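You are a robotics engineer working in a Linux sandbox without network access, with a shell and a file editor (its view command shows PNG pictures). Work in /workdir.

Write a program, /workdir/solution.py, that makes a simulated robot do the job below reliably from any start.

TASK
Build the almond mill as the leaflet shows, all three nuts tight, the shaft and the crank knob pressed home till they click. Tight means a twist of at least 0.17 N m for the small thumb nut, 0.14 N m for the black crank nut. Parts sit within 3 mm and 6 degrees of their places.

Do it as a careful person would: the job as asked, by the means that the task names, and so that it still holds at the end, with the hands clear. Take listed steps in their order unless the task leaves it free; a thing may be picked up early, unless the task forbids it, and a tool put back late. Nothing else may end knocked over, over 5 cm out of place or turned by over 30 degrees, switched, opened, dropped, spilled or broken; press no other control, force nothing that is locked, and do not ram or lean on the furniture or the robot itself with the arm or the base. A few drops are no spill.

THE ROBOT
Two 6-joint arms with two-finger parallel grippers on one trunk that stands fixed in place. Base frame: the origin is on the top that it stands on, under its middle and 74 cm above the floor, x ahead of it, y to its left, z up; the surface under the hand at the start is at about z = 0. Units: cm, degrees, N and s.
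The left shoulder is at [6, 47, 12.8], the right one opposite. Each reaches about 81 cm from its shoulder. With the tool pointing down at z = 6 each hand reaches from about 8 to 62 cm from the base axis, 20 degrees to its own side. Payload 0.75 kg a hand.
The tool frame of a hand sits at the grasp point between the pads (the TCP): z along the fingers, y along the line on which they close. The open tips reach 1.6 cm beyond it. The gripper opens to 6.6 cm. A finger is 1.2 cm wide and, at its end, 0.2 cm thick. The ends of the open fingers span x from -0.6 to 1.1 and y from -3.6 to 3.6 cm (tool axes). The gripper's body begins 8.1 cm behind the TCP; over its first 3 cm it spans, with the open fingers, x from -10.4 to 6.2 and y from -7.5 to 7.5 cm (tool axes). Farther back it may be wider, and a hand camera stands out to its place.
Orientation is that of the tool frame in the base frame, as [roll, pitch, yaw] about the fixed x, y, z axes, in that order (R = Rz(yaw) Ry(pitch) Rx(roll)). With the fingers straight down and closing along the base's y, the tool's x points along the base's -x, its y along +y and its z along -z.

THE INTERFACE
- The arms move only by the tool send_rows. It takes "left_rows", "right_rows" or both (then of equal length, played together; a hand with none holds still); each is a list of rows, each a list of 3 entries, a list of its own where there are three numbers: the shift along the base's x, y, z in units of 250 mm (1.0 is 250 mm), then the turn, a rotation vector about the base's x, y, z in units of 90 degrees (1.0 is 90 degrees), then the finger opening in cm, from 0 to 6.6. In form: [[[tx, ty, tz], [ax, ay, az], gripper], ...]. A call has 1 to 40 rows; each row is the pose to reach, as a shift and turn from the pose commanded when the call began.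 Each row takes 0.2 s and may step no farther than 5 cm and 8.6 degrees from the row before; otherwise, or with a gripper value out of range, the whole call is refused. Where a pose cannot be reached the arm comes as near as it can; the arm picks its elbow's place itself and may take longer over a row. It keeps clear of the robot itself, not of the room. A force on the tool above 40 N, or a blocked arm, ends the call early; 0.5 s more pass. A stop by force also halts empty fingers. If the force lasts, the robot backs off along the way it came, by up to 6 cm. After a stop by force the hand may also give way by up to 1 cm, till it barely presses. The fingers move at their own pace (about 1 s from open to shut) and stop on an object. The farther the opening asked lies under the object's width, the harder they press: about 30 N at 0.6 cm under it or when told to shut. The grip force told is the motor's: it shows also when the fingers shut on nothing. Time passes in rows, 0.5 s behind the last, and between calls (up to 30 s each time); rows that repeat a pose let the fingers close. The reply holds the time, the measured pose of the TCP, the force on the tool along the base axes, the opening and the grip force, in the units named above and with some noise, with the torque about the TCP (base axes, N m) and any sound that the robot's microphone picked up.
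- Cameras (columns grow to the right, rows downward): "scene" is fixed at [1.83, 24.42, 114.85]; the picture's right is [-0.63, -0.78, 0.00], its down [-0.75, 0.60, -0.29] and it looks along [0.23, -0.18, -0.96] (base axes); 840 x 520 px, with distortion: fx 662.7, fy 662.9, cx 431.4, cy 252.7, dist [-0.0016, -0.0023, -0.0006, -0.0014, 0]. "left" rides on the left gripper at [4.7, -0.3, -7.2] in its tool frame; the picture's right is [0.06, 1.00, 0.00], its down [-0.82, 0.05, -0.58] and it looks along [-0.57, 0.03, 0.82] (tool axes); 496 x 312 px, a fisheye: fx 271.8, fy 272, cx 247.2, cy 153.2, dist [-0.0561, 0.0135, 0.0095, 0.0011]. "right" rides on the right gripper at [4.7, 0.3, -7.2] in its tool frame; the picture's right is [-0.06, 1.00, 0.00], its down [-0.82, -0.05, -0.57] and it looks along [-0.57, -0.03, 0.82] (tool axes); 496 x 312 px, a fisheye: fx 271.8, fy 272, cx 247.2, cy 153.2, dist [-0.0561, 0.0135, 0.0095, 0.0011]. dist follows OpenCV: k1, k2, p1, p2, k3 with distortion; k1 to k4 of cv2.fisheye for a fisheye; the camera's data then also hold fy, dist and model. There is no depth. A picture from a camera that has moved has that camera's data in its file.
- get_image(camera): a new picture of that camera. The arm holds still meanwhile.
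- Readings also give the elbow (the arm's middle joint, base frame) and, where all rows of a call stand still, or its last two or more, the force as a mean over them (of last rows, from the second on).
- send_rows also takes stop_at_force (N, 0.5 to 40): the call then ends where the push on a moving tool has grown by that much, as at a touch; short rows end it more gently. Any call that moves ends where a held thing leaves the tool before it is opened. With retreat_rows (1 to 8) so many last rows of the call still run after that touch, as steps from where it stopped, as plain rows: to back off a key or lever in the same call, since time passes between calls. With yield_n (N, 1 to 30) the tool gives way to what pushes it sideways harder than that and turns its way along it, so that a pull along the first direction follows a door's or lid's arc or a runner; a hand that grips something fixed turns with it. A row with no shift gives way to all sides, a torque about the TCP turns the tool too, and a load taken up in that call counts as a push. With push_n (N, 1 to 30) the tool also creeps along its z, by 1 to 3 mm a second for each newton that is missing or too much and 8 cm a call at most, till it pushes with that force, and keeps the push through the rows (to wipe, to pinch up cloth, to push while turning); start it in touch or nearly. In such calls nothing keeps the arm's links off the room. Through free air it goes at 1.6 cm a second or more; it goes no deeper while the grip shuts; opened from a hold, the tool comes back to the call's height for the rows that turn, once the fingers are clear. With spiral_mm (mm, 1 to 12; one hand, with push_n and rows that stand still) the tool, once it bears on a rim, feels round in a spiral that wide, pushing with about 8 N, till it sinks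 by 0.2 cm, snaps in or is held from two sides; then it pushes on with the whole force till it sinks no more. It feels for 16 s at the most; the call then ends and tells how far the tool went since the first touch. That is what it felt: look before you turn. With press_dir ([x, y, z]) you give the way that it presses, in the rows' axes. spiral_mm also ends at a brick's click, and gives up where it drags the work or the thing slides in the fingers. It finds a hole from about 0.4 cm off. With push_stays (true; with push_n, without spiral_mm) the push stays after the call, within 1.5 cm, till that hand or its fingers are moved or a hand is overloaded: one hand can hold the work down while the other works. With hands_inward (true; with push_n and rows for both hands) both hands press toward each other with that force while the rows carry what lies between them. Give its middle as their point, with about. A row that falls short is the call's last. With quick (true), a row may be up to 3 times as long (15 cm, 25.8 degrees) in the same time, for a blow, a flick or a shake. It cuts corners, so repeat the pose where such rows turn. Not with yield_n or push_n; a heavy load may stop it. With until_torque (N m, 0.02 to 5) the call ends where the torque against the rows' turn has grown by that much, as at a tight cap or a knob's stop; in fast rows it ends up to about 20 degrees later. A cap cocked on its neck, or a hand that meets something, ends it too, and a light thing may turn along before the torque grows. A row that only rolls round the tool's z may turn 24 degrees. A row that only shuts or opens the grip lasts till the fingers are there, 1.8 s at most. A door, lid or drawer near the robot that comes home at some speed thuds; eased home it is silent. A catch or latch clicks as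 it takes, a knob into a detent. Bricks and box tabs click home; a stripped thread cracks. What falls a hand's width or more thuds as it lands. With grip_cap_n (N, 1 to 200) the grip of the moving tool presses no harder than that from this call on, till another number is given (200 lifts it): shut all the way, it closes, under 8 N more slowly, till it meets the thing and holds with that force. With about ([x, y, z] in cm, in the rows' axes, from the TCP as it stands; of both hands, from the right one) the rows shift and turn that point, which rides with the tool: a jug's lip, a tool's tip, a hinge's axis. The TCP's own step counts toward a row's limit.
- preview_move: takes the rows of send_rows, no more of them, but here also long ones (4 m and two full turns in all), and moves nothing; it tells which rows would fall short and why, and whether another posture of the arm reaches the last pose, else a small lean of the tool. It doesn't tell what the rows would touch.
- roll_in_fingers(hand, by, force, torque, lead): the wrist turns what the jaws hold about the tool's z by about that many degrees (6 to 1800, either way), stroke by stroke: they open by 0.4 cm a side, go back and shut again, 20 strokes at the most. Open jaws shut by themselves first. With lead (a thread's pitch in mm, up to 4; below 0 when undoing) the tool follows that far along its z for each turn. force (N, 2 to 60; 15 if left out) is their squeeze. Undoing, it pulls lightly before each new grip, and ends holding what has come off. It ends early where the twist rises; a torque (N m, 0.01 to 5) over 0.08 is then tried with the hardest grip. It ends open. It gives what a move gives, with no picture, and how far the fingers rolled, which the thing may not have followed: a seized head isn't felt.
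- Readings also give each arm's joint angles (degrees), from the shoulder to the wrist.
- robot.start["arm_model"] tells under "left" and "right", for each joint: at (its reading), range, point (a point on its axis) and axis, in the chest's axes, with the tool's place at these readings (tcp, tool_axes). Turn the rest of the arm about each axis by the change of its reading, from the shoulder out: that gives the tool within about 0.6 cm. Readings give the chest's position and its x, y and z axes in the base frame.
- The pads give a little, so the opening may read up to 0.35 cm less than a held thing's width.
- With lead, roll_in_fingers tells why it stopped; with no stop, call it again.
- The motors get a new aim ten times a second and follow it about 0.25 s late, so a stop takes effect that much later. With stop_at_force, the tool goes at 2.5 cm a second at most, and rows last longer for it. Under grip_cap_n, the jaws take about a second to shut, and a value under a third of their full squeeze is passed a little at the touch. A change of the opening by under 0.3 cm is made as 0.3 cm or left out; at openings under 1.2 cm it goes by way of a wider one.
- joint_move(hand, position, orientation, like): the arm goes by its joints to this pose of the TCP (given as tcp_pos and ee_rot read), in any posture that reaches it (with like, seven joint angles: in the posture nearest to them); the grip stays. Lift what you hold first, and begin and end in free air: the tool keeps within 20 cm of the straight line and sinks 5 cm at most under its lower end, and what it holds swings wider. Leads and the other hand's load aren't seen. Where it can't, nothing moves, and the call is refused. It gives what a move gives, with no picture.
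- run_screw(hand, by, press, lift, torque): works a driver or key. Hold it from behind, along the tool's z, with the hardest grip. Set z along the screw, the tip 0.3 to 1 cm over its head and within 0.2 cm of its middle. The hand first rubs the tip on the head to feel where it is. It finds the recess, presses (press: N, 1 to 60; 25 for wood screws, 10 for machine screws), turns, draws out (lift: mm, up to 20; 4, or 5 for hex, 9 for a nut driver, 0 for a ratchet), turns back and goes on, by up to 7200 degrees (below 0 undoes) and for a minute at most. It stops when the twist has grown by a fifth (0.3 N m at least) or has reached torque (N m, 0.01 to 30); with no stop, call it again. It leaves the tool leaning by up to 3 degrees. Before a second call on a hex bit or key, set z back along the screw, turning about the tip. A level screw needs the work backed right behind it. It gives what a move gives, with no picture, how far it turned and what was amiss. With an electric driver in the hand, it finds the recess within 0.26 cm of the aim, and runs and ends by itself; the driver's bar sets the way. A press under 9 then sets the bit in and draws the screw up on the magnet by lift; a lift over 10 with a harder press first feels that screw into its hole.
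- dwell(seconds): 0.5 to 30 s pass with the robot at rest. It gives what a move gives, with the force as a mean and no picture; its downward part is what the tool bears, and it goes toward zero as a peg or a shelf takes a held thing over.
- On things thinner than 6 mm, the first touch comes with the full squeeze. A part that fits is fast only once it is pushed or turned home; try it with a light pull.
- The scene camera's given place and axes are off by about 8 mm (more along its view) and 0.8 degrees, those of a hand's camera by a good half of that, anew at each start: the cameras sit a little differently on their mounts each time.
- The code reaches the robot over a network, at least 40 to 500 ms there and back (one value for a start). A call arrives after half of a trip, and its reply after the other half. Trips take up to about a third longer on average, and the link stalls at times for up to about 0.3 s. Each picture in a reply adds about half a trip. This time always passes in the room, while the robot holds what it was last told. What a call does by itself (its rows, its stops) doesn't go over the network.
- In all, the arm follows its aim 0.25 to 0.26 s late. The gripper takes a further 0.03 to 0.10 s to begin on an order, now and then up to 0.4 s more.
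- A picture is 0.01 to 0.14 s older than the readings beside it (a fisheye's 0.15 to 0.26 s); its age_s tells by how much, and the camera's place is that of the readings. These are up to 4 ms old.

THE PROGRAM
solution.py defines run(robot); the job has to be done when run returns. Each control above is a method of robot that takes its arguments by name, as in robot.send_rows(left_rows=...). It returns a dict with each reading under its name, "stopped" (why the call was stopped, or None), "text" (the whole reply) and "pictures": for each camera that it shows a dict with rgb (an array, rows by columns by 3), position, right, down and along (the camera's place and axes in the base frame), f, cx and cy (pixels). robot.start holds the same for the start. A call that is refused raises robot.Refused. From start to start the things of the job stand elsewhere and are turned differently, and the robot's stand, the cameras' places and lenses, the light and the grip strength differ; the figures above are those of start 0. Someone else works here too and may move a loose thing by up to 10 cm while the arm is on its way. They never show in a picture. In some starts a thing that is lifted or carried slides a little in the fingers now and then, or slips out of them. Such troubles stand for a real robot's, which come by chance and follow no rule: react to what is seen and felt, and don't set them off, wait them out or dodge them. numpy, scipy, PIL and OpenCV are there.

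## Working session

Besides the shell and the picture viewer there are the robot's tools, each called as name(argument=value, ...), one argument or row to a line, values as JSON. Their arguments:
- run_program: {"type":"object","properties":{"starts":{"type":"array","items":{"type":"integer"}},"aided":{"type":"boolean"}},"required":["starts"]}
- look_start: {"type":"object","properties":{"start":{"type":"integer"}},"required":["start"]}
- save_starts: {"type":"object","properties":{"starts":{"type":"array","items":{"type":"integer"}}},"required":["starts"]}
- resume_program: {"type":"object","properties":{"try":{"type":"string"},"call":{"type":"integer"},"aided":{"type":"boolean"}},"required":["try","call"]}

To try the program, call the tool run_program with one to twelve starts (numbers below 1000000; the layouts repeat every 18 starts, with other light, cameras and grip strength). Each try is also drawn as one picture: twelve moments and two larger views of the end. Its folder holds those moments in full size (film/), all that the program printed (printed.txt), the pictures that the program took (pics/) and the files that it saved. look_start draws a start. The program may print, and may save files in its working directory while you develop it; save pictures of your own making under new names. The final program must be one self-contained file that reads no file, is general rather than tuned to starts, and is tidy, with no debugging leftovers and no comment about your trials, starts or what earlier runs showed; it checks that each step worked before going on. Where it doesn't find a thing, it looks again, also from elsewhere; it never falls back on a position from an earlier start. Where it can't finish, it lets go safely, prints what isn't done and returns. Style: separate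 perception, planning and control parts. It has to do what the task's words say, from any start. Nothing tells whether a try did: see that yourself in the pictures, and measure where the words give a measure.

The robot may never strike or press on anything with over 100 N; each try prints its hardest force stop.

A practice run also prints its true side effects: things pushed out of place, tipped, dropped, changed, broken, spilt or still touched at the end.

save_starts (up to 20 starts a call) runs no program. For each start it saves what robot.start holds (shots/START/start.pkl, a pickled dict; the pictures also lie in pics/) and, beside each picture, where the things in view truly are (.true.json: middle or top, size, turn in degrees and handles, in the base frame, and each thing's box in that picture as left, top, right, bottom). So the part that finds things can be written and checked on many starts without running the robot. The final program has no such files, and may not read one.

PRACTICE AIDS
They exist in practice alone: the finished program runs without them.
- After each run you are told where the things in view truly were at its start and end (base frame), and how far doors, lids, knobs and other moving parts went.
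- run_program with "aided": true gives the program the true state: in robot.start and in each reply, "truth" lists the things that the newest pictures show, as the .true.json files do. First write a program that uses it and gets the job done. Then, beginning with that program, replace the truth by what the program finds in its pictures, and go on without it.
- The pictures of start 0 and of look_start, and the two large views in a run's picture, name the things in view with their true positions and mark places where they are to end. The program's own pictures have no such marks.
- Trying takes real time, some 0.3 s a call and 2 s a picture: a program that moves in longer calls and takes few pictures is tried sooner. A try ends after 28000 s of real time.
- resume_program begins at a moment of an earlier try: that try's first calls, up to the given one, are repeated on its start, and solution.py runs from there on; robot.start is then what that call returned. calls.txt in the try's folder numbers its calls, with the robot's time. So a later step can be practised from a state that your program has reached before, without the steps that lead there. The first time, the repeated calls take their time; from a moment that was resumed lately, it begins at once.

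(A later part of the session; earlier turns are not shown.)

```bash
cd /workdir/dev; cat src/40_control.py src/18_leaflet.py; cat mk.sh harness.py x14.py
```

```text
# ======================================================================================
# CONTROL
# ======================================================================================

# Half the angle through which each joint's aim moves before its friction gives way.
JOINT_PLAY = np.array([0.28, 0.58, 0.36, 0.1, 0.03, 0.2])
# Degrees by which shoulder and elbow give way for each cm that the wrist lies out from them.
JOINT_SAG = 0.0215
# The share of a joint's shortfall that is made up for in its next move.
JOINT_LEARNING = np.array([0, 0.2, 0.2, 0.15, 0.15, 0.15])
# N m for each radian that a joint is kept from its aim.
JOINT_STIFFNESS = np.array([43, 265, 227, 78, 37, 10.4])
# N cm of the shoulder's friction that show in the force read while the arm sinks.
SHOULDER_FRICTION = 115


class Setback(Exception):
    """A step that did not work out."""


class FellShort(Setback):
    """A pose that the robot would not take."""


class GiveUp(Exception):
    """A reason why the job cannot be finished."""


class Link:
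    """The robot, with its newest readings."""

    def __init__(self, robot):
        self.robot, self.readings = robot, dict(robot.start)
        self.replies = []

    def call(self, control, **arguments):
        try:
            reply = getattr(self.robot, control)(**arguments)
        except self.robot.Refused as refusal:
            raise Setback(f"the robot refused {control}: {refusal}") from refusal
        self.readings.update(reply)
        self.replies.append(reply["text"])
        return reply

    def clicked_since(self, count):
        return any(line.startswith("heard") and ("snap" in line or "click" in line)
                   for text in self.replies[count:] for line in text.splitlines())


def lead_after(lead, step):
    """By how much the joints' aims have to lead them for a step."""
    return lead + np.clip(np.abs(step) / 0.12, 0, 1) * (np.sign(step) * JOINT_PLAY - lead)


class Arm:
    """Moves one hand to true poses, allowing for its calibration, its sag and its friction."""

    def __init__(self, link, hand):
        self.link, self.hand = link, hand
        start = link.readings
        self.kinematics = Kinematics(start["arm_model"][hand], np.array(start["chest position"]))
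        self.calibration = Calibration(self.kinematics)
        self.ordered_opening = WIDEST
        self.lead, self.bias = np.zeros(6), np.zeros(6)
        self.order, self.anchored = self._order_for(self.angles), False

    def _reading(self, name):
        return np.array(self.link.readings[f"{self.hand}_{name}"], float)

    @property
    def opening(self):
        return float(self._reading("gripper_width"))

    @property
    def force(self):
        return self._reading("wrist_force")

    @property
    def bearing(self):
        """N with which the sinking tool bears on something, as told by the shoulder's load."""
        lever, force = self.read_tool[:3, 3] - self.kinematics.shoulder, self.force
        reach = norm(lever[:2])
        return force[2] - (force[:2] @ lever[:2] / reach * lever[2] + SHOULDER_FRICTION) / reach

    @property
    def torque(self):
        return float(self._reading("ft_torque")[2])

    @property
    def read_angles(self):
        return self.kinematics.angles(self._reading("joint angles"))

    @property
    def read_tool(self):
        return make_pose(self._reading("tcp_pos"),
                         self.kinematics.forward(self.read_angles)[:3, :3])

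    @property
    def tool(self):
        return self.calibration.correction(self.read_angles) @ self.read_tool

    @property
    def angles(self):
        return self.angles_for(self.tool)

    def angles_for(self, pose):
        angles = self.kinematics.solve(pose)
        if angles is None:
            raise Setback(f"a pose lies beyond the {self.hand} arm's reach")
        return angles

    def look(self):
        picture = self.link.call("get_image", camera=self.hand)["pictures"][self.hand]
        return View(picture, self.calibration, self.read_angles, self.read_tool, self.opening)

    def _order_for(self, aim):
        """The angles to command so that joints without friction would rest at the aim."""
        arm = self.kinematics
        fore = arm.fore * np.sin(np.radians(aim[1] + aim[2]))
        upper = arm.upper * np.sin(np.radians(aim[1] + arm.crook))
        sag = JOINT_SAG * np.array([0, upper + fore, fore, 0, 0, 0])
        return aim + self.bias - sag - self.calibration.joints

    @property
    def aim(self):
        angles = self.angles
        return angles + self.order - self._order_for(angles)

    def anchor(self):
        """Commands the present pose outright, so that rows start from a known one."""
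        pose = self.kinematics.forward(self.order)
        self.link.call("joint_move", hand=self.hand, position=pose[:3, 3].tolist(),
                       orientation=Rotation.from_matrix(pose[:3, :3]).as_euler("xyz", True).tolist(),
                       like=self._reading("joint angles").tolist())
        self.anchored = True

    def _send(self, orders, **options):
        """Sends a row for each set of joint orders."""
        forward = self.kinematics.forward
        leap = np.abs((orders[0] - self.order) / (3.5, 3.5, 4, 7, 7, 23)).max()
        orders = [*np.linspace(self.order, orders[0], int(leap) + 2)[1:], *orders[1:]]
        for start in range(0, len(orders), 40):
            origin, batch = forward(self.order), orders[start:start + 40]
            rows = [[((pose[:3, 3] - origin[:3, 3]) / 25).tolist(),
                     (rotation_between(origin, pose) / 90).tolist(), self.ordered_opening]
                    for pose in map(forward, batch)]
            reply = self.link.call("send_rows", **{f"{self.hand}_rows": rows}, **options)
            self.order = batch[-1]
            if reply["stopped"] or "out of reach" in reply["text"]:
                self.lead = np.zeros(6)
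                self.order, self.anchored = self._order_for(self.angles), False
                if reply["stopped"]:
                    raise Setback(f"the {self.hand} arm was stopped: {reply['stopped']}")
                raise FellShort(f"the {self.hand} arm fell short of a pose")

    def play(self, aims, touching=False, **options):
        """Moves the joints' aims. In free air, what they fall short by is made up for next time."""
        before, steps = self.angles, np.diff([self.aim, *aims], axis=0)
        self._send([self._order_for(aim) for aim in aims], **options)
        for step in steps:
            self.lead = np.clip(self.lead + step, -JOINT_PLAY, JOINT_PLAY)
        lag = aims[-1] - self.angles
        stuck = np.abs(self.angles - before) < 0.25
        self.lead[stuck] = np.clip(lag, -JOINT_PLAY, JOINT_PLAY)[stuck]
        if not touching:
            self.learn(lag - self.lead)

    def learn(self, shortfall):
        self.bias = self.bias + JOINT_LEARNING * np.clip(shortfall, -0.5, 0.5)

    def stay(self, rows=1, **options):
        self.play([self.aim] * rows, **options)

    def past_friction(self, path):
        """Aims with which the joints follow a path of angles even where they turn back."""
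        aims, lead = [], self.lead
        for angles, step in zip(path, np.diff([self.angles, *path], axis=0)):
            lead = lead_after(lead, step)
            aims.append(angles + lead)
        return aims

    def follow(self, way, pace=3.8, swing=7.5, rest=0, **options):
        """Moves along poses by at most pace cm and swing degrees a row, easing in and out."""
        way = [self.tool, *way]
        rows = [max(norm(b[:3, 3] - a[:3, 3]) / pace, norm(rotation_between(a, b)) / swing, 1e-6)
                for a, b in zip(way, way[1:])]
        marks = np.r_[0, np.cumsum(rows)]
        steps = np.ones(int(np.ceil(marks[-1])))
        if marks[-1] * pace > 3:
            steps = np.r_[0.4, steps, 0.5, 0.2]
        spots = np.interp(np.cumsum(steps) / steps.sum() * marks[-1], marks, np.arange(len(way)))
        legs = np.minimum(spots.astype(int), len(way) - 2)
        path = [self.angles_for(blend(way[leg], way[leg + 1], spot - leg))
                for leg, spot in zip(legs, spots)]
        aims = self.past_friction(path)
        self.play(aims + aims[-1:] * rest, **options)

    def move(self, target, pace=1.5, rest=1, **options):
        self.follow([target], pace, 5, rest, **options)

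    def home_in(self, target, within=0.15, pace=1.0):
        """Moves to a pose, and aims beyond it for as long as the soft joints fall short of it."""
        aim = target
        for _ in range(4):
            self.move(aim, pace, rest=2, touching=True)
            short = (target - self.tool)[:3, 3]
            log('  home', short)  #D
            if norm(short) < within:
                break
            aim = shift(*0.8 * short) @ aim

    def give(self, angles):
        """Degrees by which the joints' aims lead them for each N that the pads push down."""
        forward = self.kinematics.forward
        sinking = [apply(forward(angles), PAD)[2] - apply(forward(angles + nudge), PAD)[2]
                   for nudge in 0.01 * np.eye(6)]
        return np.degrees(np.array(sinking) / 100 / np.radians(0.01) / JOINT_STIFFNESS)

    def strain(self, angles, force):
        """Aims for the joints with which the pads push down by a force at these angles."""
        lead = force * self.give(angles)
        return angles + lead + np.clip(lead / 0.1, -1, 1) * JOINT_PLAY

    def roll(self, twist_angle, pace=22.0, **options):
        """Turns the last joint alone to an angle."""
        aim = self.aim
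        count = int(np.ceil(abs(twist_angle - aim[5]) / pace + 1e-6))
        self.play([np.r_[aim[:5], angle] for angle in
                          np.linspace(aim[5], twist_angle, count + 1)[1:]], touching=True, **options)

    def set_opening(self, opening, **options):
        self.ordered_opening = float(np.clip(opening, 0, WIDEST))
        self.stay(2, touching=True, **options)

@dataclass(frozen=True, eq=False)
class Step:
    """One step of the leaflet: a part, the part that guides it, and its seat in that one's axes.

    entry: the height above the seat at which the close fit begins.
    rise: the height above the seat at which the part is clear of the mill.
    leeway: how far from its seat the part may be left.
    stop: the height above the seat from which on the part is caught, and may be let go.
    thrust: how the hand bears on the top of a part that has to click home.
    pinch: how the fingers squeeze a part and its guide till it clicks home.
    torque: the twist that makes a nut tight, in N m.
    """

    kind: Kind
    guide: Kind
    seat: np.ndarray
    entry: float
    rise: float
    leeway: float = 0.35
    stop: float = 0.4
    thrust: Grip = None
    pinch: Grip = None
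    torque: float = 0.0

    @property
    def drops_in(self):
        return not (self.thrust or self.pinch or self.torque)


def _on_shaft(kind, height, **finish):
    entry = SHAFT.shape.height - height
    return Step(kind, SHAFT, shift(z=height), entry, entry, **finish)


# Degrees by which the crank hangs down in the play that its nut leaves.
CRANK_DROOP = 2
CRANK_STEP = _on_shaft(CRANK, 8.14)
LEAFLET = [
    Step(PANEL, BASE, upright((0, 5.3, 1.6)), 4.9, 5.0),
    Step(PANEL, BASE, upright((5.3, 0, 1.6), 90), 4.9, 5.0),
    Step(PANEL, BASE, upright((-5.3, 0, 1.6), 90), 4.9, 5.0),
    Step(DRAWER, BASE, shift(0, -0.75, 1.6), 5.0, 5.0, leeway=0.12),
    Step(DECK, BASE, shift(z=6.6), 2.4, 2.4),
    Step(THUMB_NUT, DECK, shift(5.5, 5.5, 1.0), 1.25, 1.25, stop=0.85, torque=0.17),
    Step(THUMB_NUT, DECK, shift(-5.5, -5.5, 1.0), 1.25, 1.25, stop=0.85, torque=0.17),
    Step(SHAFT, DECK, shift(z=0.45), 1.15, 2.0, stop=0.75, thrust=Grip((0, 0, 2.4), 0.8, spare=3.2)),
    _on_shaft(CONE, 1.2),
    Step(RING, DECK, shift(z=1.0), 1.2, 10.9, stop=0.72),
    _on_shaft(WORM, 3.25),
    Step(HOPPER, DECK, shift(z=2.2), 1.0, 9.7),
    Step(BRIDGE, SHAFT, shift(z=6.07), 4.85, 5.4, leeway=0.09),
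    _on_shaft(BUSH, 6.64),
    CRANK_STEP,
    _on_shaft(SPACER, 9.34),
    _on_shaft(CRANK_NUT, 10.14, stop=0.98, torque=0.14),
    Step(KNOB, CRANK, shift(6.95, 0, 0.7), 1.55, 1.55, stop=0.65, pinch=Grip((0, 0, 1.6), 4.4)),
]


#!/bin/bash
cd /workdir/dev; cat src/*.py "$@" > ../solution.py; python3 names.py ../solution.py; date

# ---- development harness ----
import pickle as _pk, time as _time, os as _os
np.set_printoptions(precision=2,suppress=True,linewidth=170)
_LOG=open('log.txt','w'); _N=[0]; TRUTH=[]
def log(*a): print('[%d]'%_N[0],*a,file=_LOG,flush=True)
_call=Link.call
def _c(self,control,**k):
    r=_call(self,control,**k); _N[0]+=1
    if r.get('truth'): TRUTH[:]=r['truth']
    with open('calls.pkl','ab') as f: _pk.dump((_N[0],control,k,{a:b for a,b in r.items() if a not in('pictures','truth','arm_model')},_ORD[:]),f)
    _ORD[:]=[]
    if control!='get_image':
        h=k.get('hand') or ('left' if 'left_rows' in k else 'right')
        extra=[l for l in r['text'].split('\n') if not l.startswith(('left_','right_','chest','time_s','left joints','right joints'))]
        log('   .',control[:4],h[0],len(k.get(h+'_rows',())),{a:b for a,b in k.items() if 'rows' not in a and a!='hand'} or '','t',r['time_s'],r[h+'_tcp_pos'],'F',r[h+'_wrist_force'],'Tz',r[h+'_ft_torque'][2],'w',r[h+'_gripper_width'],r[h+'_grip_force'],*extra)
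    return r
Link.call=_c
_ORD=[];_sd=Arm._send
def _s(self,orders,**k): _ORD[:]=[np.array(orders),self.bias,self.calibration.joints];return _sd(self,orders,**k)
Arm._send=_s
_vi=View.__init__
def _v(self,picture,calibration,*a):
    _vi(self,picture,calibration,*a); self.n=_N[0]
    _pk.dump((picture,calibration.joints,calibration.mount,calibration.kinematics and calibration.kinematics.sign,a,list(TRUTH)),open('v%d.pkl'%_N[0],'wb'))
View.__init__=_v
def truth(kind,near=None):
    c=[t for t in TRUTH if t['name']==kind.name]
    if not c: return None
    t=min(c,key=lambda t:norm(np.array(t['centre'])-near[:3,3]) if near is not None else 0)
    return t['centre'],t['yaw'],t['tilt']
def show(kind,pose): return '%s yaw %.1f tilt %.1f'%(apply(pose,(0,-.8,2.35) if kind is DRAWER else kind.shape.middle),yaw_of(pose),tilt_of(pose))
_li=Link.__init__
def _l(self,robot):
    _li(self,robot)
    if 'arm_model' not in self.readings: log('no arm model');self.readings['arm_model']=_pk.load(open('/workdir/shots/0/start.pkl','rb'))['arm_model']
    TRUTH[:]=robot.start.get('truth') or []
Link.__init__=_l
_KINDS={k.name:k for k in list(globals().values())[::-1] if isinstance(k,Kind)}
_KINDS.update({k.name+'#%d'%i:k for i,k in enumerate(FALLEN)})
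def mark(view,kind,pose):
    with open('marks.pkl','ab') as f: _pk.dump((view.n,kind.name,pose@kind.lie),f)
_ARM=('ordered_opening','lead','bias','order','anchored')
def checkpoint(b):
    d=dict(time=b.link.readings['time_s'],tcp=b.link.readings['left_tcp_pos'],n=_N[0],done=len(b.done),away=b.hands.away,clutter=b.planner.clutter.heights,model=b.link.readings['arm_model'],
      things=[(t.kind.name+('#%d'%FALLEN.index(t.kind) if t.kind in FALLEN else ''),t.pose,t.fitted,t in b.mill.parts.values(),t.kind.shape.low,t.kind.shape.high) for t in b.things],
      arms={h:([getattr(a,k) for k in _ARM],a.calibration.joints,a.calibration.mount) for h,a in b.hands.arms.items()})
    _pk.dump(d,open('state_%02d_%d.pkl'%(len(b.done),_N[0]),'wb'));log('CHECKPOINT',len(b.done),'cpu %.0f'%_time.process_time(),_time.strftime('%H:%M:%S'))
def resume(b):
    import glob
    r=b.link.readings
    if r['time_s']<1: return False
    ds=[_pk.load(open(f,'rb')) for f in glob.glob('/workdir/runs/*/state_*.pkl')]
    d=min(ds,key=lambda d:norm(np.array(d['tcp'])-r['left_tcp_pos'])+abs(d['time']-r['time_s'])/50);_N[0]=d['n']
    log('RESUME',d['done'],d['time'],r['time_s'],d['tcp'],r['left_tcp_pos'])
    b.done[:]=LEAFLET[:d['done']];b.hands.away=d['away'];c=b.planner.clutter=Clutter.__new__(Clutter);c.heights=d['clutter']
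    for n,p,f,m,lo,hi in d['things']:
        t=Thing(_KINDS.get(n) or Kind(n,SILVER,Shape(block(lo[0],hi[0],lo[1],hi[1],lo[2],hi[2]))),p,f);b.things.append(t)
        if m: b.mill.parts[t.kind]=t
        if n=='leaflet': b.scout.screens=[t]
    for h,(v,j,m) in d['arms'].items():
        a=b.hands.arms[h];a.calibration.joints,a.calibration.mount=j,m
        for k,x in zip(_ARM,v): setattr(a,k,x)
    b.go_on();return True
_START=int(_os.getcwd().split('start')[1].split('_')[0])

_rng=np.random.default_rng(_START);_DROP=[]
_pick=Handler.pick
def _p(self,t,c,rise=3.5):
    _pick(self,t,c,rise)
    if not _DROP or t.fitted: return
    _DROP.pop();arm=self.hold.arm;P=self.planner;h=_rng.uniform(0,11)
    arm.follow([P.within_reach(arm.hand,raised(arm.tool,h))],pace=3);arm.ordered_opening=min(6.6,c.grip.width+.5);log('DROP',t.kind.name,'%.1f'%h)
    with suppress(Setback): arm.follow([P.within_reach(arm.hand,shift(*_rng.uniform(-2,2,2),5)@arm.tool)],pace=3,rest=4)
    with suppress(Setback): arm.set_opening(0)
    raise Setback('dropped')
Handler.pick=_p
_take=Builder.take
def _t(self,step):
    i=len(self.done);_DROP[:]=[0]*(i%4==_START%4)
    if (_START,i) in ((70,5),(71,1)):
        c=self.mill.parts[BASE].pose[:3,3];log('FAKEMOVE');self.mill.shift_by(shift(*c)@shift(-4,3)@turn_z(12)@shift(*-c))
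    _take(self,step)
Builder.take=_t
```

```bash
cd /workdir/dev; ls ../runs/037_start75/ | head -30; ls ../runs/037_start75/film | head -20; cat src/17_parts.py | head -150
```

```text
calls.pkl
calls.txt
film
film.png
log.txt
marks.pkl
pics
printed.txt
solution.py
state_00_61.pkl
state_01_112.pkl
state_02_151.pkl
state_03_195.pkl
state_04_264.pkl
state_05_299.pkl
state_06_465.pkl
state_07_665.pkl
v10.pkl
v1001.pkl
v1003.pkl
v1005.pkl
v1007.pkl
v1009.pkl
v1011.pkl
v1013.pkl
v1015.pkl
v1018.pkl
v1020.pkl
v1022.pkl
v1024.pkl
00_0s.png
01_58s.png
02_156s.png
03_228s.png
04_356s.png
05_554s.png
06_848s.png
07_1100s.png
08_1359s.png
09_1597s.png
10_1975s.png
11_2407s.png
@dataclass(frozen=True)
class Grip:
    """A way to hold a part: where the pads meet it, and how the tool stands there."""

    point: tuple
    width: float
    yaw: float = 0.0
    lean: float = 0.0
    spare: float = 1.6

    @property
    def opening(self):
        return min(WIDEST, self.width + self.spare)

    def tool(self, tilt):
        """The tool's pose in the part's axes, tilted about the line on which it closes."""
        sink = 0.6 * np.cos(np.radians(tilt)) + 0.55 * abs(np.sin(np.radians(tilt))) - 0.6
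        return (shift(*self.point) @ turn_z(self.yaw) @ turn_x(self.lean) @ shift(z=sink)
                @ turn_y(-tilt) @ DOWN @ shift(*-PAD))


@dataclass(frozen=True, eq=False)
class Kind:
    """A kind of thing.

    period: the turn after which it looks the same; 0 if it is round.
    rest: how deep it stands in the rest without which it would fall over.
    lie: for a part that has fallen over, its own pose in the axes of the place where it lies.
    righted: the kind that such a part becomes as a hand turns it toward upright.
    """

    name: str
    look: tuple
    shape: Shape
    period: float = 0
    grips: tuple = ()
    rest: float = 0.0
    lie: np.ndarray = field(default_factory=shift)
    righted: "Kind" = None

    @property
    def standing(self):
        return self.righted.standing if self.righted else self


def _base_shape():
    front = [(4.3, 4.3), (4.84, 4.3), (4.84, 4.78), (5.76, 4.78), (5.76, 4.3), (6.3, 4.3),
             (6.3, 6.3), (4.3, 6.3)]
    back = front + [(4.3, 5.76), (4.78, 5.76), (4.78, 4.84), (4.3, 4.84)]
    posts = [Prism(np.array(back if y > 0 else front) * (x, y), 1.6, 6.6)
             for x in (-1, 1) for y in (-1, 1)]
    studs = [Lathe([(0, 6.6), (0.29, 6.6), (0.29, 8.85), (0, 8.85)], a, a) for a in (-5.5, 5.5)]
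    return Shape(block(-7.72, 7.72, -7.72, 7.72, 0.35, 1.6), *posts, *studs)


def _drawer_shape():
    walls = [(-4.1, -4.7), (-3.6, -4.7), (-3.6, 5.0), (3.6, 5.0), (3.6, -4.7), (4.1, -4.7),
             (4.1, 5.5), (-4.1, 5.5)]
    return Shape(Prism(walls, 0, 4.0), block(-4.1, 4.1, -5.5, -4.7, 0, 4.7),
                 block(-3.6, 3.6, -4.7, 5.0, 0, 0.5))


def _flanged(bore, neck, neck_height, radius, height):
    return Shape(Lathe([(bore, 0), (neck, 0), (neck, neck_height), (radius, neck_height),
                        (radius, height), (bore, height)]))


def _tube(bore, radius, bottom, top):
    return Lathe([(bore, bottom), (radius, bottom), (radius, top), (bore, top)])


def _both_ways(point, width, yaw=0.0, lean=0.0, spare=1.6):
    return Grip(point, width, yaw, lean, spare), Grip(point, width, yaw + 180, -lean, spare)


# Looks from above: how much lighter, redder and yellower than the table.
BLACK, SILVER, GREEN = (-0.6, 0, -0.04), (0.1, 0, -0.02), (-0.5, -0.33, 0)
BRASS, COPPER = (-0.28, 0.18, 0.65), (-0.3, 0.33, 0.45)
BEECH, WALNUT = (-0.4, 0.24, 0.35), (-0.85, 0.2, 0.18)

BASE = Kind("mill base", BLACK, _base_shape(), 360)
PANEL = Kind("side panel", BEECH, Shape(block(-4.7, 4.7, -0.4, 0.4, 0, 5.0)), 180,
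             _both_ways((0, 0, 3.8), 0.8, spare=1.3), rest=1.0)
DRAWER = Kind("meal drawer", BEECH, _drawer_shape(), 360, _both_ways((0, -5.1, 3.8), 0.8))
DECK = Kind("green deck plate", GREEN,
            Shape(block(-6.7, 6.7, -6.7, 6.7, 0, 1.0,
                        [(5.5, 5.5, 0.33), (-5.5, -5.5, 0.33), (0, 0, 1.85)]),
                  _tube(2.36, 2.89, 1.0, 2.2), _tube(0.5, 0.86, 0.5, 1.6)), 180,
            (Grip((0, 0, 1.8), 5.8, -45),))
THUMB_NUT = Kind("small thumb nut", BRASS, _flanged(0.3, 0.75, 0.54, 1.23, 1.5),
                 grips=(Grip((-0.2, 0, 1.0), 2.5),))
THREAD = [(0.39, height) for height in np.arange(9.92, 11.1, 0.125)]
SHAFT = Kind("mill shaft", SILVER,
             Shape(Lathe([(0, 0), (0.3, 0), (0.3, 1.15), (0.39, 1.15), *THREAD, (0.28, 11.3),
                          (0, 11.3)])),
             grips=(Grip((0, 0, 4.9), 0.8, spare=2.0),), rest=2.1)
CONE = Kind("cone burr", BLACK,
            Shape(Lathe([(0.44, 0), (1.4, 0), (0.9, 1.2), (0.9, 2.1), (0.44, 2.1)])),
            grips=(Grip((0, 0, 1.9), 1.8),))
RING = Kind("ring burr", BLACK, Shape(_tube(1.73, 2.28, 0, 2.2)), grips=(Grip((0, 0, 1.95), 4.6),))
WORM = Kind("feed worm", SILVER,
            Shape(Lathe([(0.44, 0.05), (1.0, 0.05), (1.0, 2.0), (0.85, 2.2), (0.44, 2.2)])),
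            grips=(Grip((0, 0, 1.4), 2.0),))
HOPPER = Kind("copper hopper", COPPER,
              Shape(Lathe([(2.37, 0), (2.68, 0), (2.68, 1.37), (4.6, 4.22), (4.6, 4.8),
                           (4.23, 4.8), (4.23, 4.28), (2.37, 1.41)])),
              grips=_both_ways((0, 4.42, 4.85), 0.35))
BRIDGE = Kind("black bridge", BLACK,
              Shape(block(-5.27, 5.27, -1.2, 1.2, 0.5, 1.3, [(0, 0, 0.75)]),
                    block(-5.27, -4.78, -1.2, 1.2, 0, 0.5), block(4.78, 5.27, -1.2, 1.2, 0, 0.5)),
              180, (Grip((0, 0, 1.05), 2.4),))
BUSH = Kind("brass bush", BRASS, _flanged(0.46, 0.68, 0.75, 1.18, 1.5),
            grips=(Grip((0, 0, 1.45), 2.35),))
CRANK = Kind("mill crank", SILVER,
             Shape(_tube(0.46, 1.14, 0, 1.17), block(0.85, 7.8, -0.78, 0.78, 0, 0.68),
                   Lathe([(0, 0.68), (0.34, 0.68), (0.34, 2.25), (0, 2.25)], 6.95)),
             360, _both_ways((2.3, 0, 0.75), 1.6))
SPACER = Kind("copper spacer", COPPER, Shape(_tube(0.47, 1.08, 0, 0.8)), grips=(Grip((0, 0, 0.75), 2.2),))
CRANK_NUT = Kind("black crank nut", BLACK, _flanged(0.44, 0.78, 0.58, 1.38, 1.45),
                 grips=(Grip((-0.2, 0, 1.0), 2.8),))
KNOB_PROFILE = np.array([(0, 0), (1.07, 0), (1.07, 1.6), (1.38, 2.07), (1.38, 3.08), (0.9, 3.6),
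                         (0, 3.6)])
KNOB = Kind("crank knob", WALNUT, Shape(Lathe(KNOB_PROFILE)), grips=(Grip((0, 0, 2.55), 2.8),))
CRANK_WITH_KNOB = Shape(*CRANK.shape.solids[:2], Lathe(KNOB_PROFILE + (0, 0.75), 6.95))
FITTED_CRANK = replace(CRANK, grips=_both_ways((3.6, 0, 0.75), 1.6, spare=1.8))
POST = Kind("corner post", BLACK, Shape(block(-1, 1, -1, 1, 1.6, 6.6)), 90, (Grip((0, 0, 4), 2.0),))
RACK = Kind("panel rack", BEECH,
            Shape(*(block(-3.5, 3.5, a, b, 0, 1.4)
                    for a, b in ((-5.6, -4.53), (-3.47, -0.53), (0.53, 3.47), (4.53, 5.6)))), 180)
HOLDER = Kind("shaft holder", BEECH, Shape(_tube(0.48, 1.89, 0, 2.6)))
PEG = Kind("peg rest", BEECH, Shape(Lathe([(0, 0), (1.6, 0), (1.6, 0.4), (0.33, 0.4), (0.33, 1.15),
                                    (0, 1.15)])))
MAST = Kind("robot's mast", BLACK, Shape(_tube(0, 5.0, 0, 7), _tube(0, 3.5, 7, 60)))
STAND = Kind("arm's stand", BLACK, Shape(_tube(0, 10.3, 0, 2), _tube(0, 6.5, 2, 18)))

# Rests are found together with the parts that stand in them.
FULL_RACK = Kind("rack of panels", BEECH,
                 Shape(*RACK.shape.solids,
                       *(block(-4.7, 4.7, y - 0.4, y + 0.4, 0.4, 5.4) for y in (-4, 0, 4))), 180)
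FULL_HOLDER = Kind("shaft in its holder", BEECH,
                   Shape(*HOLDER.shape.solids, _tube(0, 0.39, 0.4, 11.8)))
CONTENTS = {FULL_RACK: [(RACK, shift())] + [(PANEL, shift(0, y, 0.4)) for y in (-4, 0, 4)],
            FULL_HOLDER: [(HOLDER, shift()), (SHAFT, shift(z=0.5))]}


def _fallen(righted, turn, *grips, period=360):
    """A part turned over on the table; the grips are given in the part's own axes."""
    part = righted.standing
    turned = Shape(*(Moved(solid, turn) for solid in part.shape.solids))
    lie, holds = shift(*-turned.middle[:2], -turned.low[2]) @ turn, ()
```

```bash
cd /workdir/dev; cat src/15_arm.py; cat ed.py; grep -n "^def \|^class \|    def " src/00_geometry.py src/10_solids.py src/20_view.py | cut -c1-170
```

```text
class Kinematics:
    """One arm's geometry. Its six angles: waist, shoulder, elbow, roll, pitch and twist."""

    def __init__(self, model, chest):
        points, at = np.array(model["point"]), model["at"]
        self.sign = float(np.sign(model["axis"][0][2]))
        self.shoulder = points[1] + chest
        upper = points[3] - points[1]
        self.upper, self.fore = norm(upper), norm(points[5] - points[3])
        self.hand = norm(np.array(model["tcp"]) - points[5])
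        outward = turn_z(self.sign * at[0])[:3, 0]
        self.crook = heading((upper[2], upper @ outward)) - at[1]
        self.limits = np.array(model["range"])[[0, 1, 3, 4, 5, 6]]
        self.camera = np.array([4.75, 0.3 * self.sign, -7.15])

    def angles(self, readings):
        sign = self.sign
        return np.array(readings)[[0, 1, 3, 4, 5, 6]] * (sign, 1, 1, sign, 1, sign)

    def elbow(self, angles):
        lean = turn_z(angles[0]) @ turn_y(angles[1] + self.crook)
        return self.shoulder + lean[:3, 2] * self.upper

    def overhang(self, angles):
        """How far the upper arm stands out sideways beyond its shoulder."""
        waist, lean = np.radians(angles[:2])
        return (np.sign(self.shoulder[1]) * self.upper * np.sin(lean) * np.sin(waist)
                + 4.6 * abs(np.cos(waist)) + 1.5 * abs(np.sin(waist)))

    def hand_overhang(self, pose):
        return (np.sign(self.shoulder[1]) * (apply(pose, HAND_POINTS)[:, 1] - self.shoulder[1])).max()

    def hand_gap(self, pose):
        """How far the hand's middle is from the shoulder."""
        return norm(apply(pose, (0, 0, -9)) - self.shoulder)

    def wrist(self, pose):
        """The way from the shoulder to the wrist for a tool pose."""
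        return pose[:3, 3] - pose[:3, 2] * self.hand - self.shoulder

    def forward(self, angles):
        forearm = turn_z(angles[0]) @ turn_y(angles[1] + angles[2]) @ shift(z=self.fore)
        wrist = turn_z(angles[3]) @ turn_y(angles[4]) @ turn_z(angles[5])
        return shift(*self.elbow(angles)) @ forearm @ wrist @ shift(z=self.hand)

    def solve(self, pose):
        """The angles for a tool pose, elbow up and wrist bent down; None out of reach."""
        wrist = self.wrist(pose)
        span, a, b = norm(wrist), self.upper, self.fore
        if not 5 < span < a + b:
            return None
        waist, lean = heading(wrist), heading((wrist[2], norm(wrist[:2])))
        upper = lean - np.degrees(np.arccos((a * a + span * span - b * b) / (2 * a * span)))
        fore = lean + np.degrees(np.arccos((b * b + span * span - a * a) / (2 * b * span)))
        rest = (turn_z(waist) @ turn_y(fore))[:3, :3].T @ pose[:3, :3]
        return np.array([waist, upper - self.crook, fore - upper + self.crook,
                         heading(rest[:, 2]), tilt_of(rest), heading((-rest[2, 0], rest[2, 1]))])


# One finger in the tool's axes, with y counted outward from its pad: its blade, its root,
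# and the three edges that its own camera sees against the background.
FINGER_BLADE = [(-0.3, 0, 1.6), (0.82, 0, 1.6), (-0.3, 0.17, 1.6), (0.82, 0.17, 1.6),
                (-2.35, 0.6, -4.2), (-2.35, 2.6, -4.2), (2.2, 0.65, -4.2), (2.0, 2.6, -4.2),
                (1.65, 2.05, -2.5)]
FINGER_ROOT = [(x, y, z) for y in (0.65, 2.62)
               for x, z in ((2.1, -3.9), (2.6, -4.45), (2.7, -5.2), (2.2, -7.0), (-2.2, -7.0),
                            (-2.6, -5.0), (-2.35, -4.0))]
FINGER_EDGES = [((1.61, 2.01, -2.5), (0.79, 0.17, 1.6)), ((0.79, 0.01, 1.6), (-0.16, 0, 1.6)),
                ((-0.16, 0, 1.6), (-2.31, 0.6, -4.2))]
FINGER_HULLS = [ConvexHull(points).equations for points in (FINGER_BLADE, FINGER_ROOT)]
PAD = np.array([0.2, 0.0, 1.0])
WIDEST = 6.6

# The hand behind the fingers as boxes (x, y and z ranges): rail, motor, and the two cameras.
HAND_BOXES = [((-2.6, 2.3), (-7.5, 7.5), (-11.3, -8.1)), ((-3.4, 2.0), (-2.2, 2.2), (-21, -12)),
              ((2.8, 6.2), (-1.2, 1.2), (-9.0, -6.9)), ((-10.6, -3.4), (-2.3, 2.3), (-13, -9.6))]


def grid(box, step):
    axes = [np.linspace(low, high, int(np.ceil((high - low) / step)) + 1) for low, high in box]
    return np.array(list(itertools.product(*axes)))


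HAND_POINTS = np.vstack([grid(box, 1.8) for box in HAND_BOXES])
FINGER_POINTS = np.vstack([np.linspace(FINGER_BLADE[tip], FINGER_BLADE[root], 6)
                           for tip, root in ((0, 4), (1, 6), (2, 5), (3, 7))] + [FINGER_ROOT])


def both_fingers(points, opening):
    """Points of one finger as those of both, in the tool's axes."""
    points = np.array(points, float) + (0, opening / 2, 0)
    return np.concatenate([points, points * (1, -1, 1)])


import glob
def f(n): return glob.glob(f'/workdir/dev/src/{n}_*.py')[0]
def rep(n,a,b,cnt=1):
    p=f(n) if isinstance(n,int) else n;s=open(p).read();assert s.count(a)>=1,('missing',a[:60]);assert cnt!=1 or s.count(a)==1,('many',a[:60]);open(p,'w').write(s.replace(a,b))
def span(n,a,b,new):
    p=f(n) if isinstance(n,int) else n;s=open(p).read();assert s.count(a)==1,(s.count(a),a);i=s.index(a);j=s.index(b,i+1) if b else len(s);open(p,'w').write(s[:i]+new+s[j:])
src/00_geometry.py:29:def first(option):
src/00_geometry.py:33:def shift(x=0.0, y=0.0, z=0.0):
src/00_geometry.py:39:def _turn(angle, i, j):
src/00_geometry.py:46:def turn_x(angle):
src/00_geometry.py:50:def turn_y(angle):
src/00_geometry.py:54:def turn_z(angle):
src/00_geometry.py:58:def make_pose(position, rotation):
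src/00_geometry.py:64:def apply(pose, points):
src/00_geometry.py:68:def twist(six):
src/00_geometry.py:73:def rotation_between(start, end):
src/00_geometry.py:77:def blend(start, end, share):
src/00_geometry.py:82:def raised(pose, height):
src/00_geometry.py:86:def heading(vector):
src/00_geometry.py:90:def yaw_of(pose):
src/00_geometry.py:94:def tilt_of(pose):
src/00_geometry.py:98:def upright(position, yaw=0.0):
src/00_geometry.py:102:def wrap(angle, period=360.0):
src/00_geometry.py:106:def norm(vectors):
src/00_geometry.py:110:def unit(vectors):
src/00_geometry.py:114:def flat_distance(a, b):
src/00_geometry.py:118:def circle(radius, count, z=0.0):
src/10_solids.py:1:class Prism:
src/10_solids.py:4:    def __init__(self, corners, bottom, top, holes=()):
src/10_solids.py:9:    def edges(self, eye, spacing):
src/10_solids.py:19:    def crossings(self, origins, rays):
src/10_solids.py:34:    def _covers(self, points):
src/10_solids.py:43:    def hull(self):
src/10_solids.py:46:    def excess(self, points):
src/10_solids.py:52:class Lathe:
src/10_solids.py:55:    def __init__(self, profile, x=0.0, y=0.0):
src/10_solids.py:60:    def edges(self, eye, spacing):
src/10_solids.py:76:    def crossings(self, origins, rays):
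src/10_solids.py:98:    def hull(self):
src/10_solids.py:101:    def excess(self, points):
src/10_solids.py:108:class Moved:
src/10_solids.py:111:    def __init__(self, solid, pose):
src/10_solids.py:114:    def edges(self, eye, spacing):
src/10_solids.py:118:    def crossings(self, origins, rays):
src/10_solids.py:121:    def hull(self):
src/10_solids.py:124:    def excess(self, points):
src/10_solids.py:128:def _sample_edges(lines, rings, spacing):
src/10_solids.py:141:def block(x0, x1, y0, y1, bottom, top, holes=()):
src/10_solids.py:145:class Shape:
src/10_solids.py:148:    def __init__(self, *solids):
src/10_solids.py:156:    def edges(self, eye, spacing):
src/10_solids.py:160:    def hides(self, points, eye):
src/10_solids.py:172:    def clearance(self, points):
src/10_solids.py:178:def clearance(bodies, points):
src/20_view.py:9:class Calibration:
src/20_view.py:16:    def correction(self, angles):
src/20_view.py:24:class View:
src/20_view.py:27:    def __init__(self, picture, calibration, angles=None, read_tool=None, opening=None):
src/20_view.py:42:    def calibrate(self, calibration):
src/20_view.py:48:    def shrunk(self, factor):
src/20_view.py:59:    def project(self, points):
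src/20_view.py:73:    def local_rays(self, pixels):
src/20_view.py:79:    def rays(self, pixels):
src/20_view.py:82:    def on_level(self, pixels, z):
src/20_view.py:86:    def scale(self, point):
src/20_view.py:90:    def behind_fingers(self, points, margin=0.08):
src/20_view.py:105:    def shows(self, points, margin=0.08):
src/20_view.py:111:    def clear(self):
src/20_view.py:118:    def covered_by(self, things):
src/20_view.py:129:    def tones(self):
src/20_view.py:136:    def table_tones(self):
src/20_view.py:141:    def gradients(self):
src/20_view.py:145:    def faint(self):
src/20_view.py:151:    def edge_maps(self):
src/20_view.py:168:    def edges_across(self, pixels, normals, reach):
src/20_view.py:185:class Outline:
src/20_view.py:193:    def weights(self):
src/20_view.py:199:def outline(view, shape, pose, others=(), spacing=3.0):
src/20_view.py:213:def edge_support(view, edges, moves):
src/20_view.py:221:def pixel_motion(view, edges, pose, pivot):
src/20_view.py:229:class Fit:
src/20_view.py:237:def refine(views, shape, pose, freedom, others=(), pivot=None, reach=4.0, carried=False):
src/20_view.py:274:def search(views, shape, poses, offsets, others=(), carried=False, keep=1, doubt=1e-9):
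src/20_view.py:297:def offsets_within(step, x=0.0, y=0.0, z=0.0):
src/20_view.py:302:def locate(views, shape, pose, within, turn=0.0, others=(), lift=0.03, lean=0.05):
```

View /workdir/runs/037_start75/film/00_0s.png

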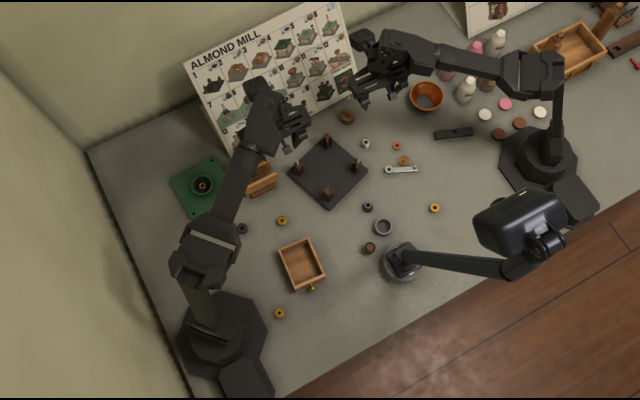

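```bash
cd /workdir/dev; cat state.py; sed -n 145,185p src/10_solids.py; grep -h "thing leaflet" ../runs/037*/log.txt; python3 - <<'E'
import pickle,glob,numpy as np
np.set_printoptions(precision=2,suppress=True)
for f in sorted(glob.glob('/workdir/runs/037*/state_00*')):
    d=pickle.load(open(f,'rb'))
    for t in d['things']:
        if t[0]=='leaflet': print(t[1][:3,2],t[1][:3,3],t[4],t[5])
E
```

```text
from load import *
def state(run,n):
    fs=sorted(glob.glob(rundir(run)+'/state_*.pkl'),key=lambda f:int(f.split('_')[-1][:-4]))
    f=[f for f in fs if int(f.split('_')[-1][:-4])<=n][-1];d=pickle.load(open(f,'rb'))
    things=[];parts={}
    for nm,p,ft,m,lo,hi in d['things']:
        t=Thing(KINDS.get(nm) or Kind(nm,SILVER,Shape(block(lo[0],hi[0],lo[1],hi[1],lo[2],hi[2]))),p,ft);things.append(t)
        if m: parts[t.kind]=t
    P=Planner(KIN,things);c=P.clutter=Clutter.__new__(Clutter);c.heights=d['clutter']
    return P,things,parts,d
def gaps(things,tool,opening):
    for nm,pts in(('body',HAND_POINTS),('fing',both_fingers(FINGER_POINTS,opening))):
        w=apply(tool,pts);o=[]
        for t in things:
            c=t.kind.shape.clearance(apply(inverse(t.pose),w));o.append((round(float(c.min()),2),t.kind.name,pts[c.argmin()].round(1).tolist()))
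        print('  ',nm,sorted(o)[:3])
if __name__=='__main__':
  for a in sys.argv[1:]:
    run,n=a.split(':');n=int(n);P,things,parts,d=state(run,n);v=view(run,n);print(a,v.hand,v.tool[:3,3],v.angles);gaps(things,v.tool,v.opening)
class Shape:
    """Solids that make up one part; its origin is in the middle of its foot."""

    def __init__(self, *solids):
        self.solids = solids
        self.hull = np.vstack([solid.hull() for solid in solids])
        self.low, self.high = self.hull.min(0), self.hull.max(0)
        self.middle = (self.low + self.high) / 2
        self.radius = float(norm(self.hull[:, :2]).max())
        self.height = float(self.high[2])

    def edges(self, eye, spacing):
        edges = (solid.edges(eye, spacing) for solid in self.solids)
        return tuple(map(np.vstack, zip(*edges)))

    def hides(self, points, eye):
        """Which of the points the shape keeps from the eye's sight."""
        rays, reach = unit(eye - points), norm(eye - points)
        hidden = np.zeros(len(points), bool)
        near = norm(np.cross(self.middle - points, rays)) < norm(self.high - self.middle)
        for solid in self.solids:
            test = np.flatnonzero(near & ~hidden)
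            if len(test):
                far = solid.crossings(points[test], rays[test])
                hidden[test] = ((far > 0.06) & (far < reach[test, None])).any(1)
        return hidden

    def clearance(self, points):
        """Each point's distance from the shape's rough bounds; below zero inside them."""
        excesses = (solid.excess(points) for solid in self.solids)
        return np.min([norm(np.maximum(e, 0)) + np.minimum(e.max(1), 0) for e in excesses], 0)


def clearance(bodies, points):
    """Each point's distance from the nearest of some bodies, which are (shape, pose) pairs."""
    return np.min([shape.clearance(apply(inverse(pose), points)) for shape, pose in bodies]
                  + [np.full(len(points), np.inf)], 0)


[40] thing leaflet [59.72 13.09 11.29] yaw -89.1 tilt 60.0
[40] thing leaflet [58.75 20.08 10.56] yaw 88.3 tilt 119.7
[40] thing leaflet [59.07 10.85 11.3 ] yaw -89.3 tilt 60.4
[40] thing leaflet [58.91 12.41 10.46] yaw 87.5 tilt 120.2
[40] thing leaflet [58.21 13.79 11.41] yaw -91.0 tilt 60.0
[40] thing leaflet [54.76  4.91 12.31] yaw -86.4 tilt 59.6
[40] thing leaflet [54.04  4.74 11.39] yaw -89.9 tilt 59.9
[40] thing leaflet [58.81 14.51  9.22] yaw -92.1 tilt 59.7
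[-0.87 -0.01  0.5 ] [57.76 14.19  7.93] [-20.63  -9.15  -0.2 ] [22.88 16.93  0.2 ]
[ 0.87 -0.03 -0.5 ] [56.58 23.83  6.57] [-25.52  -7.57  -0.2 ] [18.14 16.76  0.2 ]
[-0.87 -0.01  0.49] [57.17 12.46  8.01] [-20.08  -9.21  -0.2 ] [23.35 16.79  0.2 ]
[ 0.86 -0.04 -0.5 ] [56.78 12.66  6.79] [-21.93  -7.86  -0.2 ] [21.63 16.36  0.2 ]
[-0.87  0.02  0.5 ] [55.97 15.15  7.5 ] [-20.6   -8.66  -0.2 ] [23.23 17.7   0.2 ]
[-0.86 -0.05  0.51] [51.98  4.86  7.57] [-21.75  -8.77  -0.2 ] [21.99 19.77  0.2 ]
[-0.86 -0.    0.5 ] [51.57  5.1   7.14] [-21.55  -8.25  -0.2 ] [22.28 18.09  0.2 ]
[-0.86  0.03  0.5 ] [57.1  16.6   6.15] [-20.15  -7.12  -0.2 ] [24.19 14.24  0.2 ]
```

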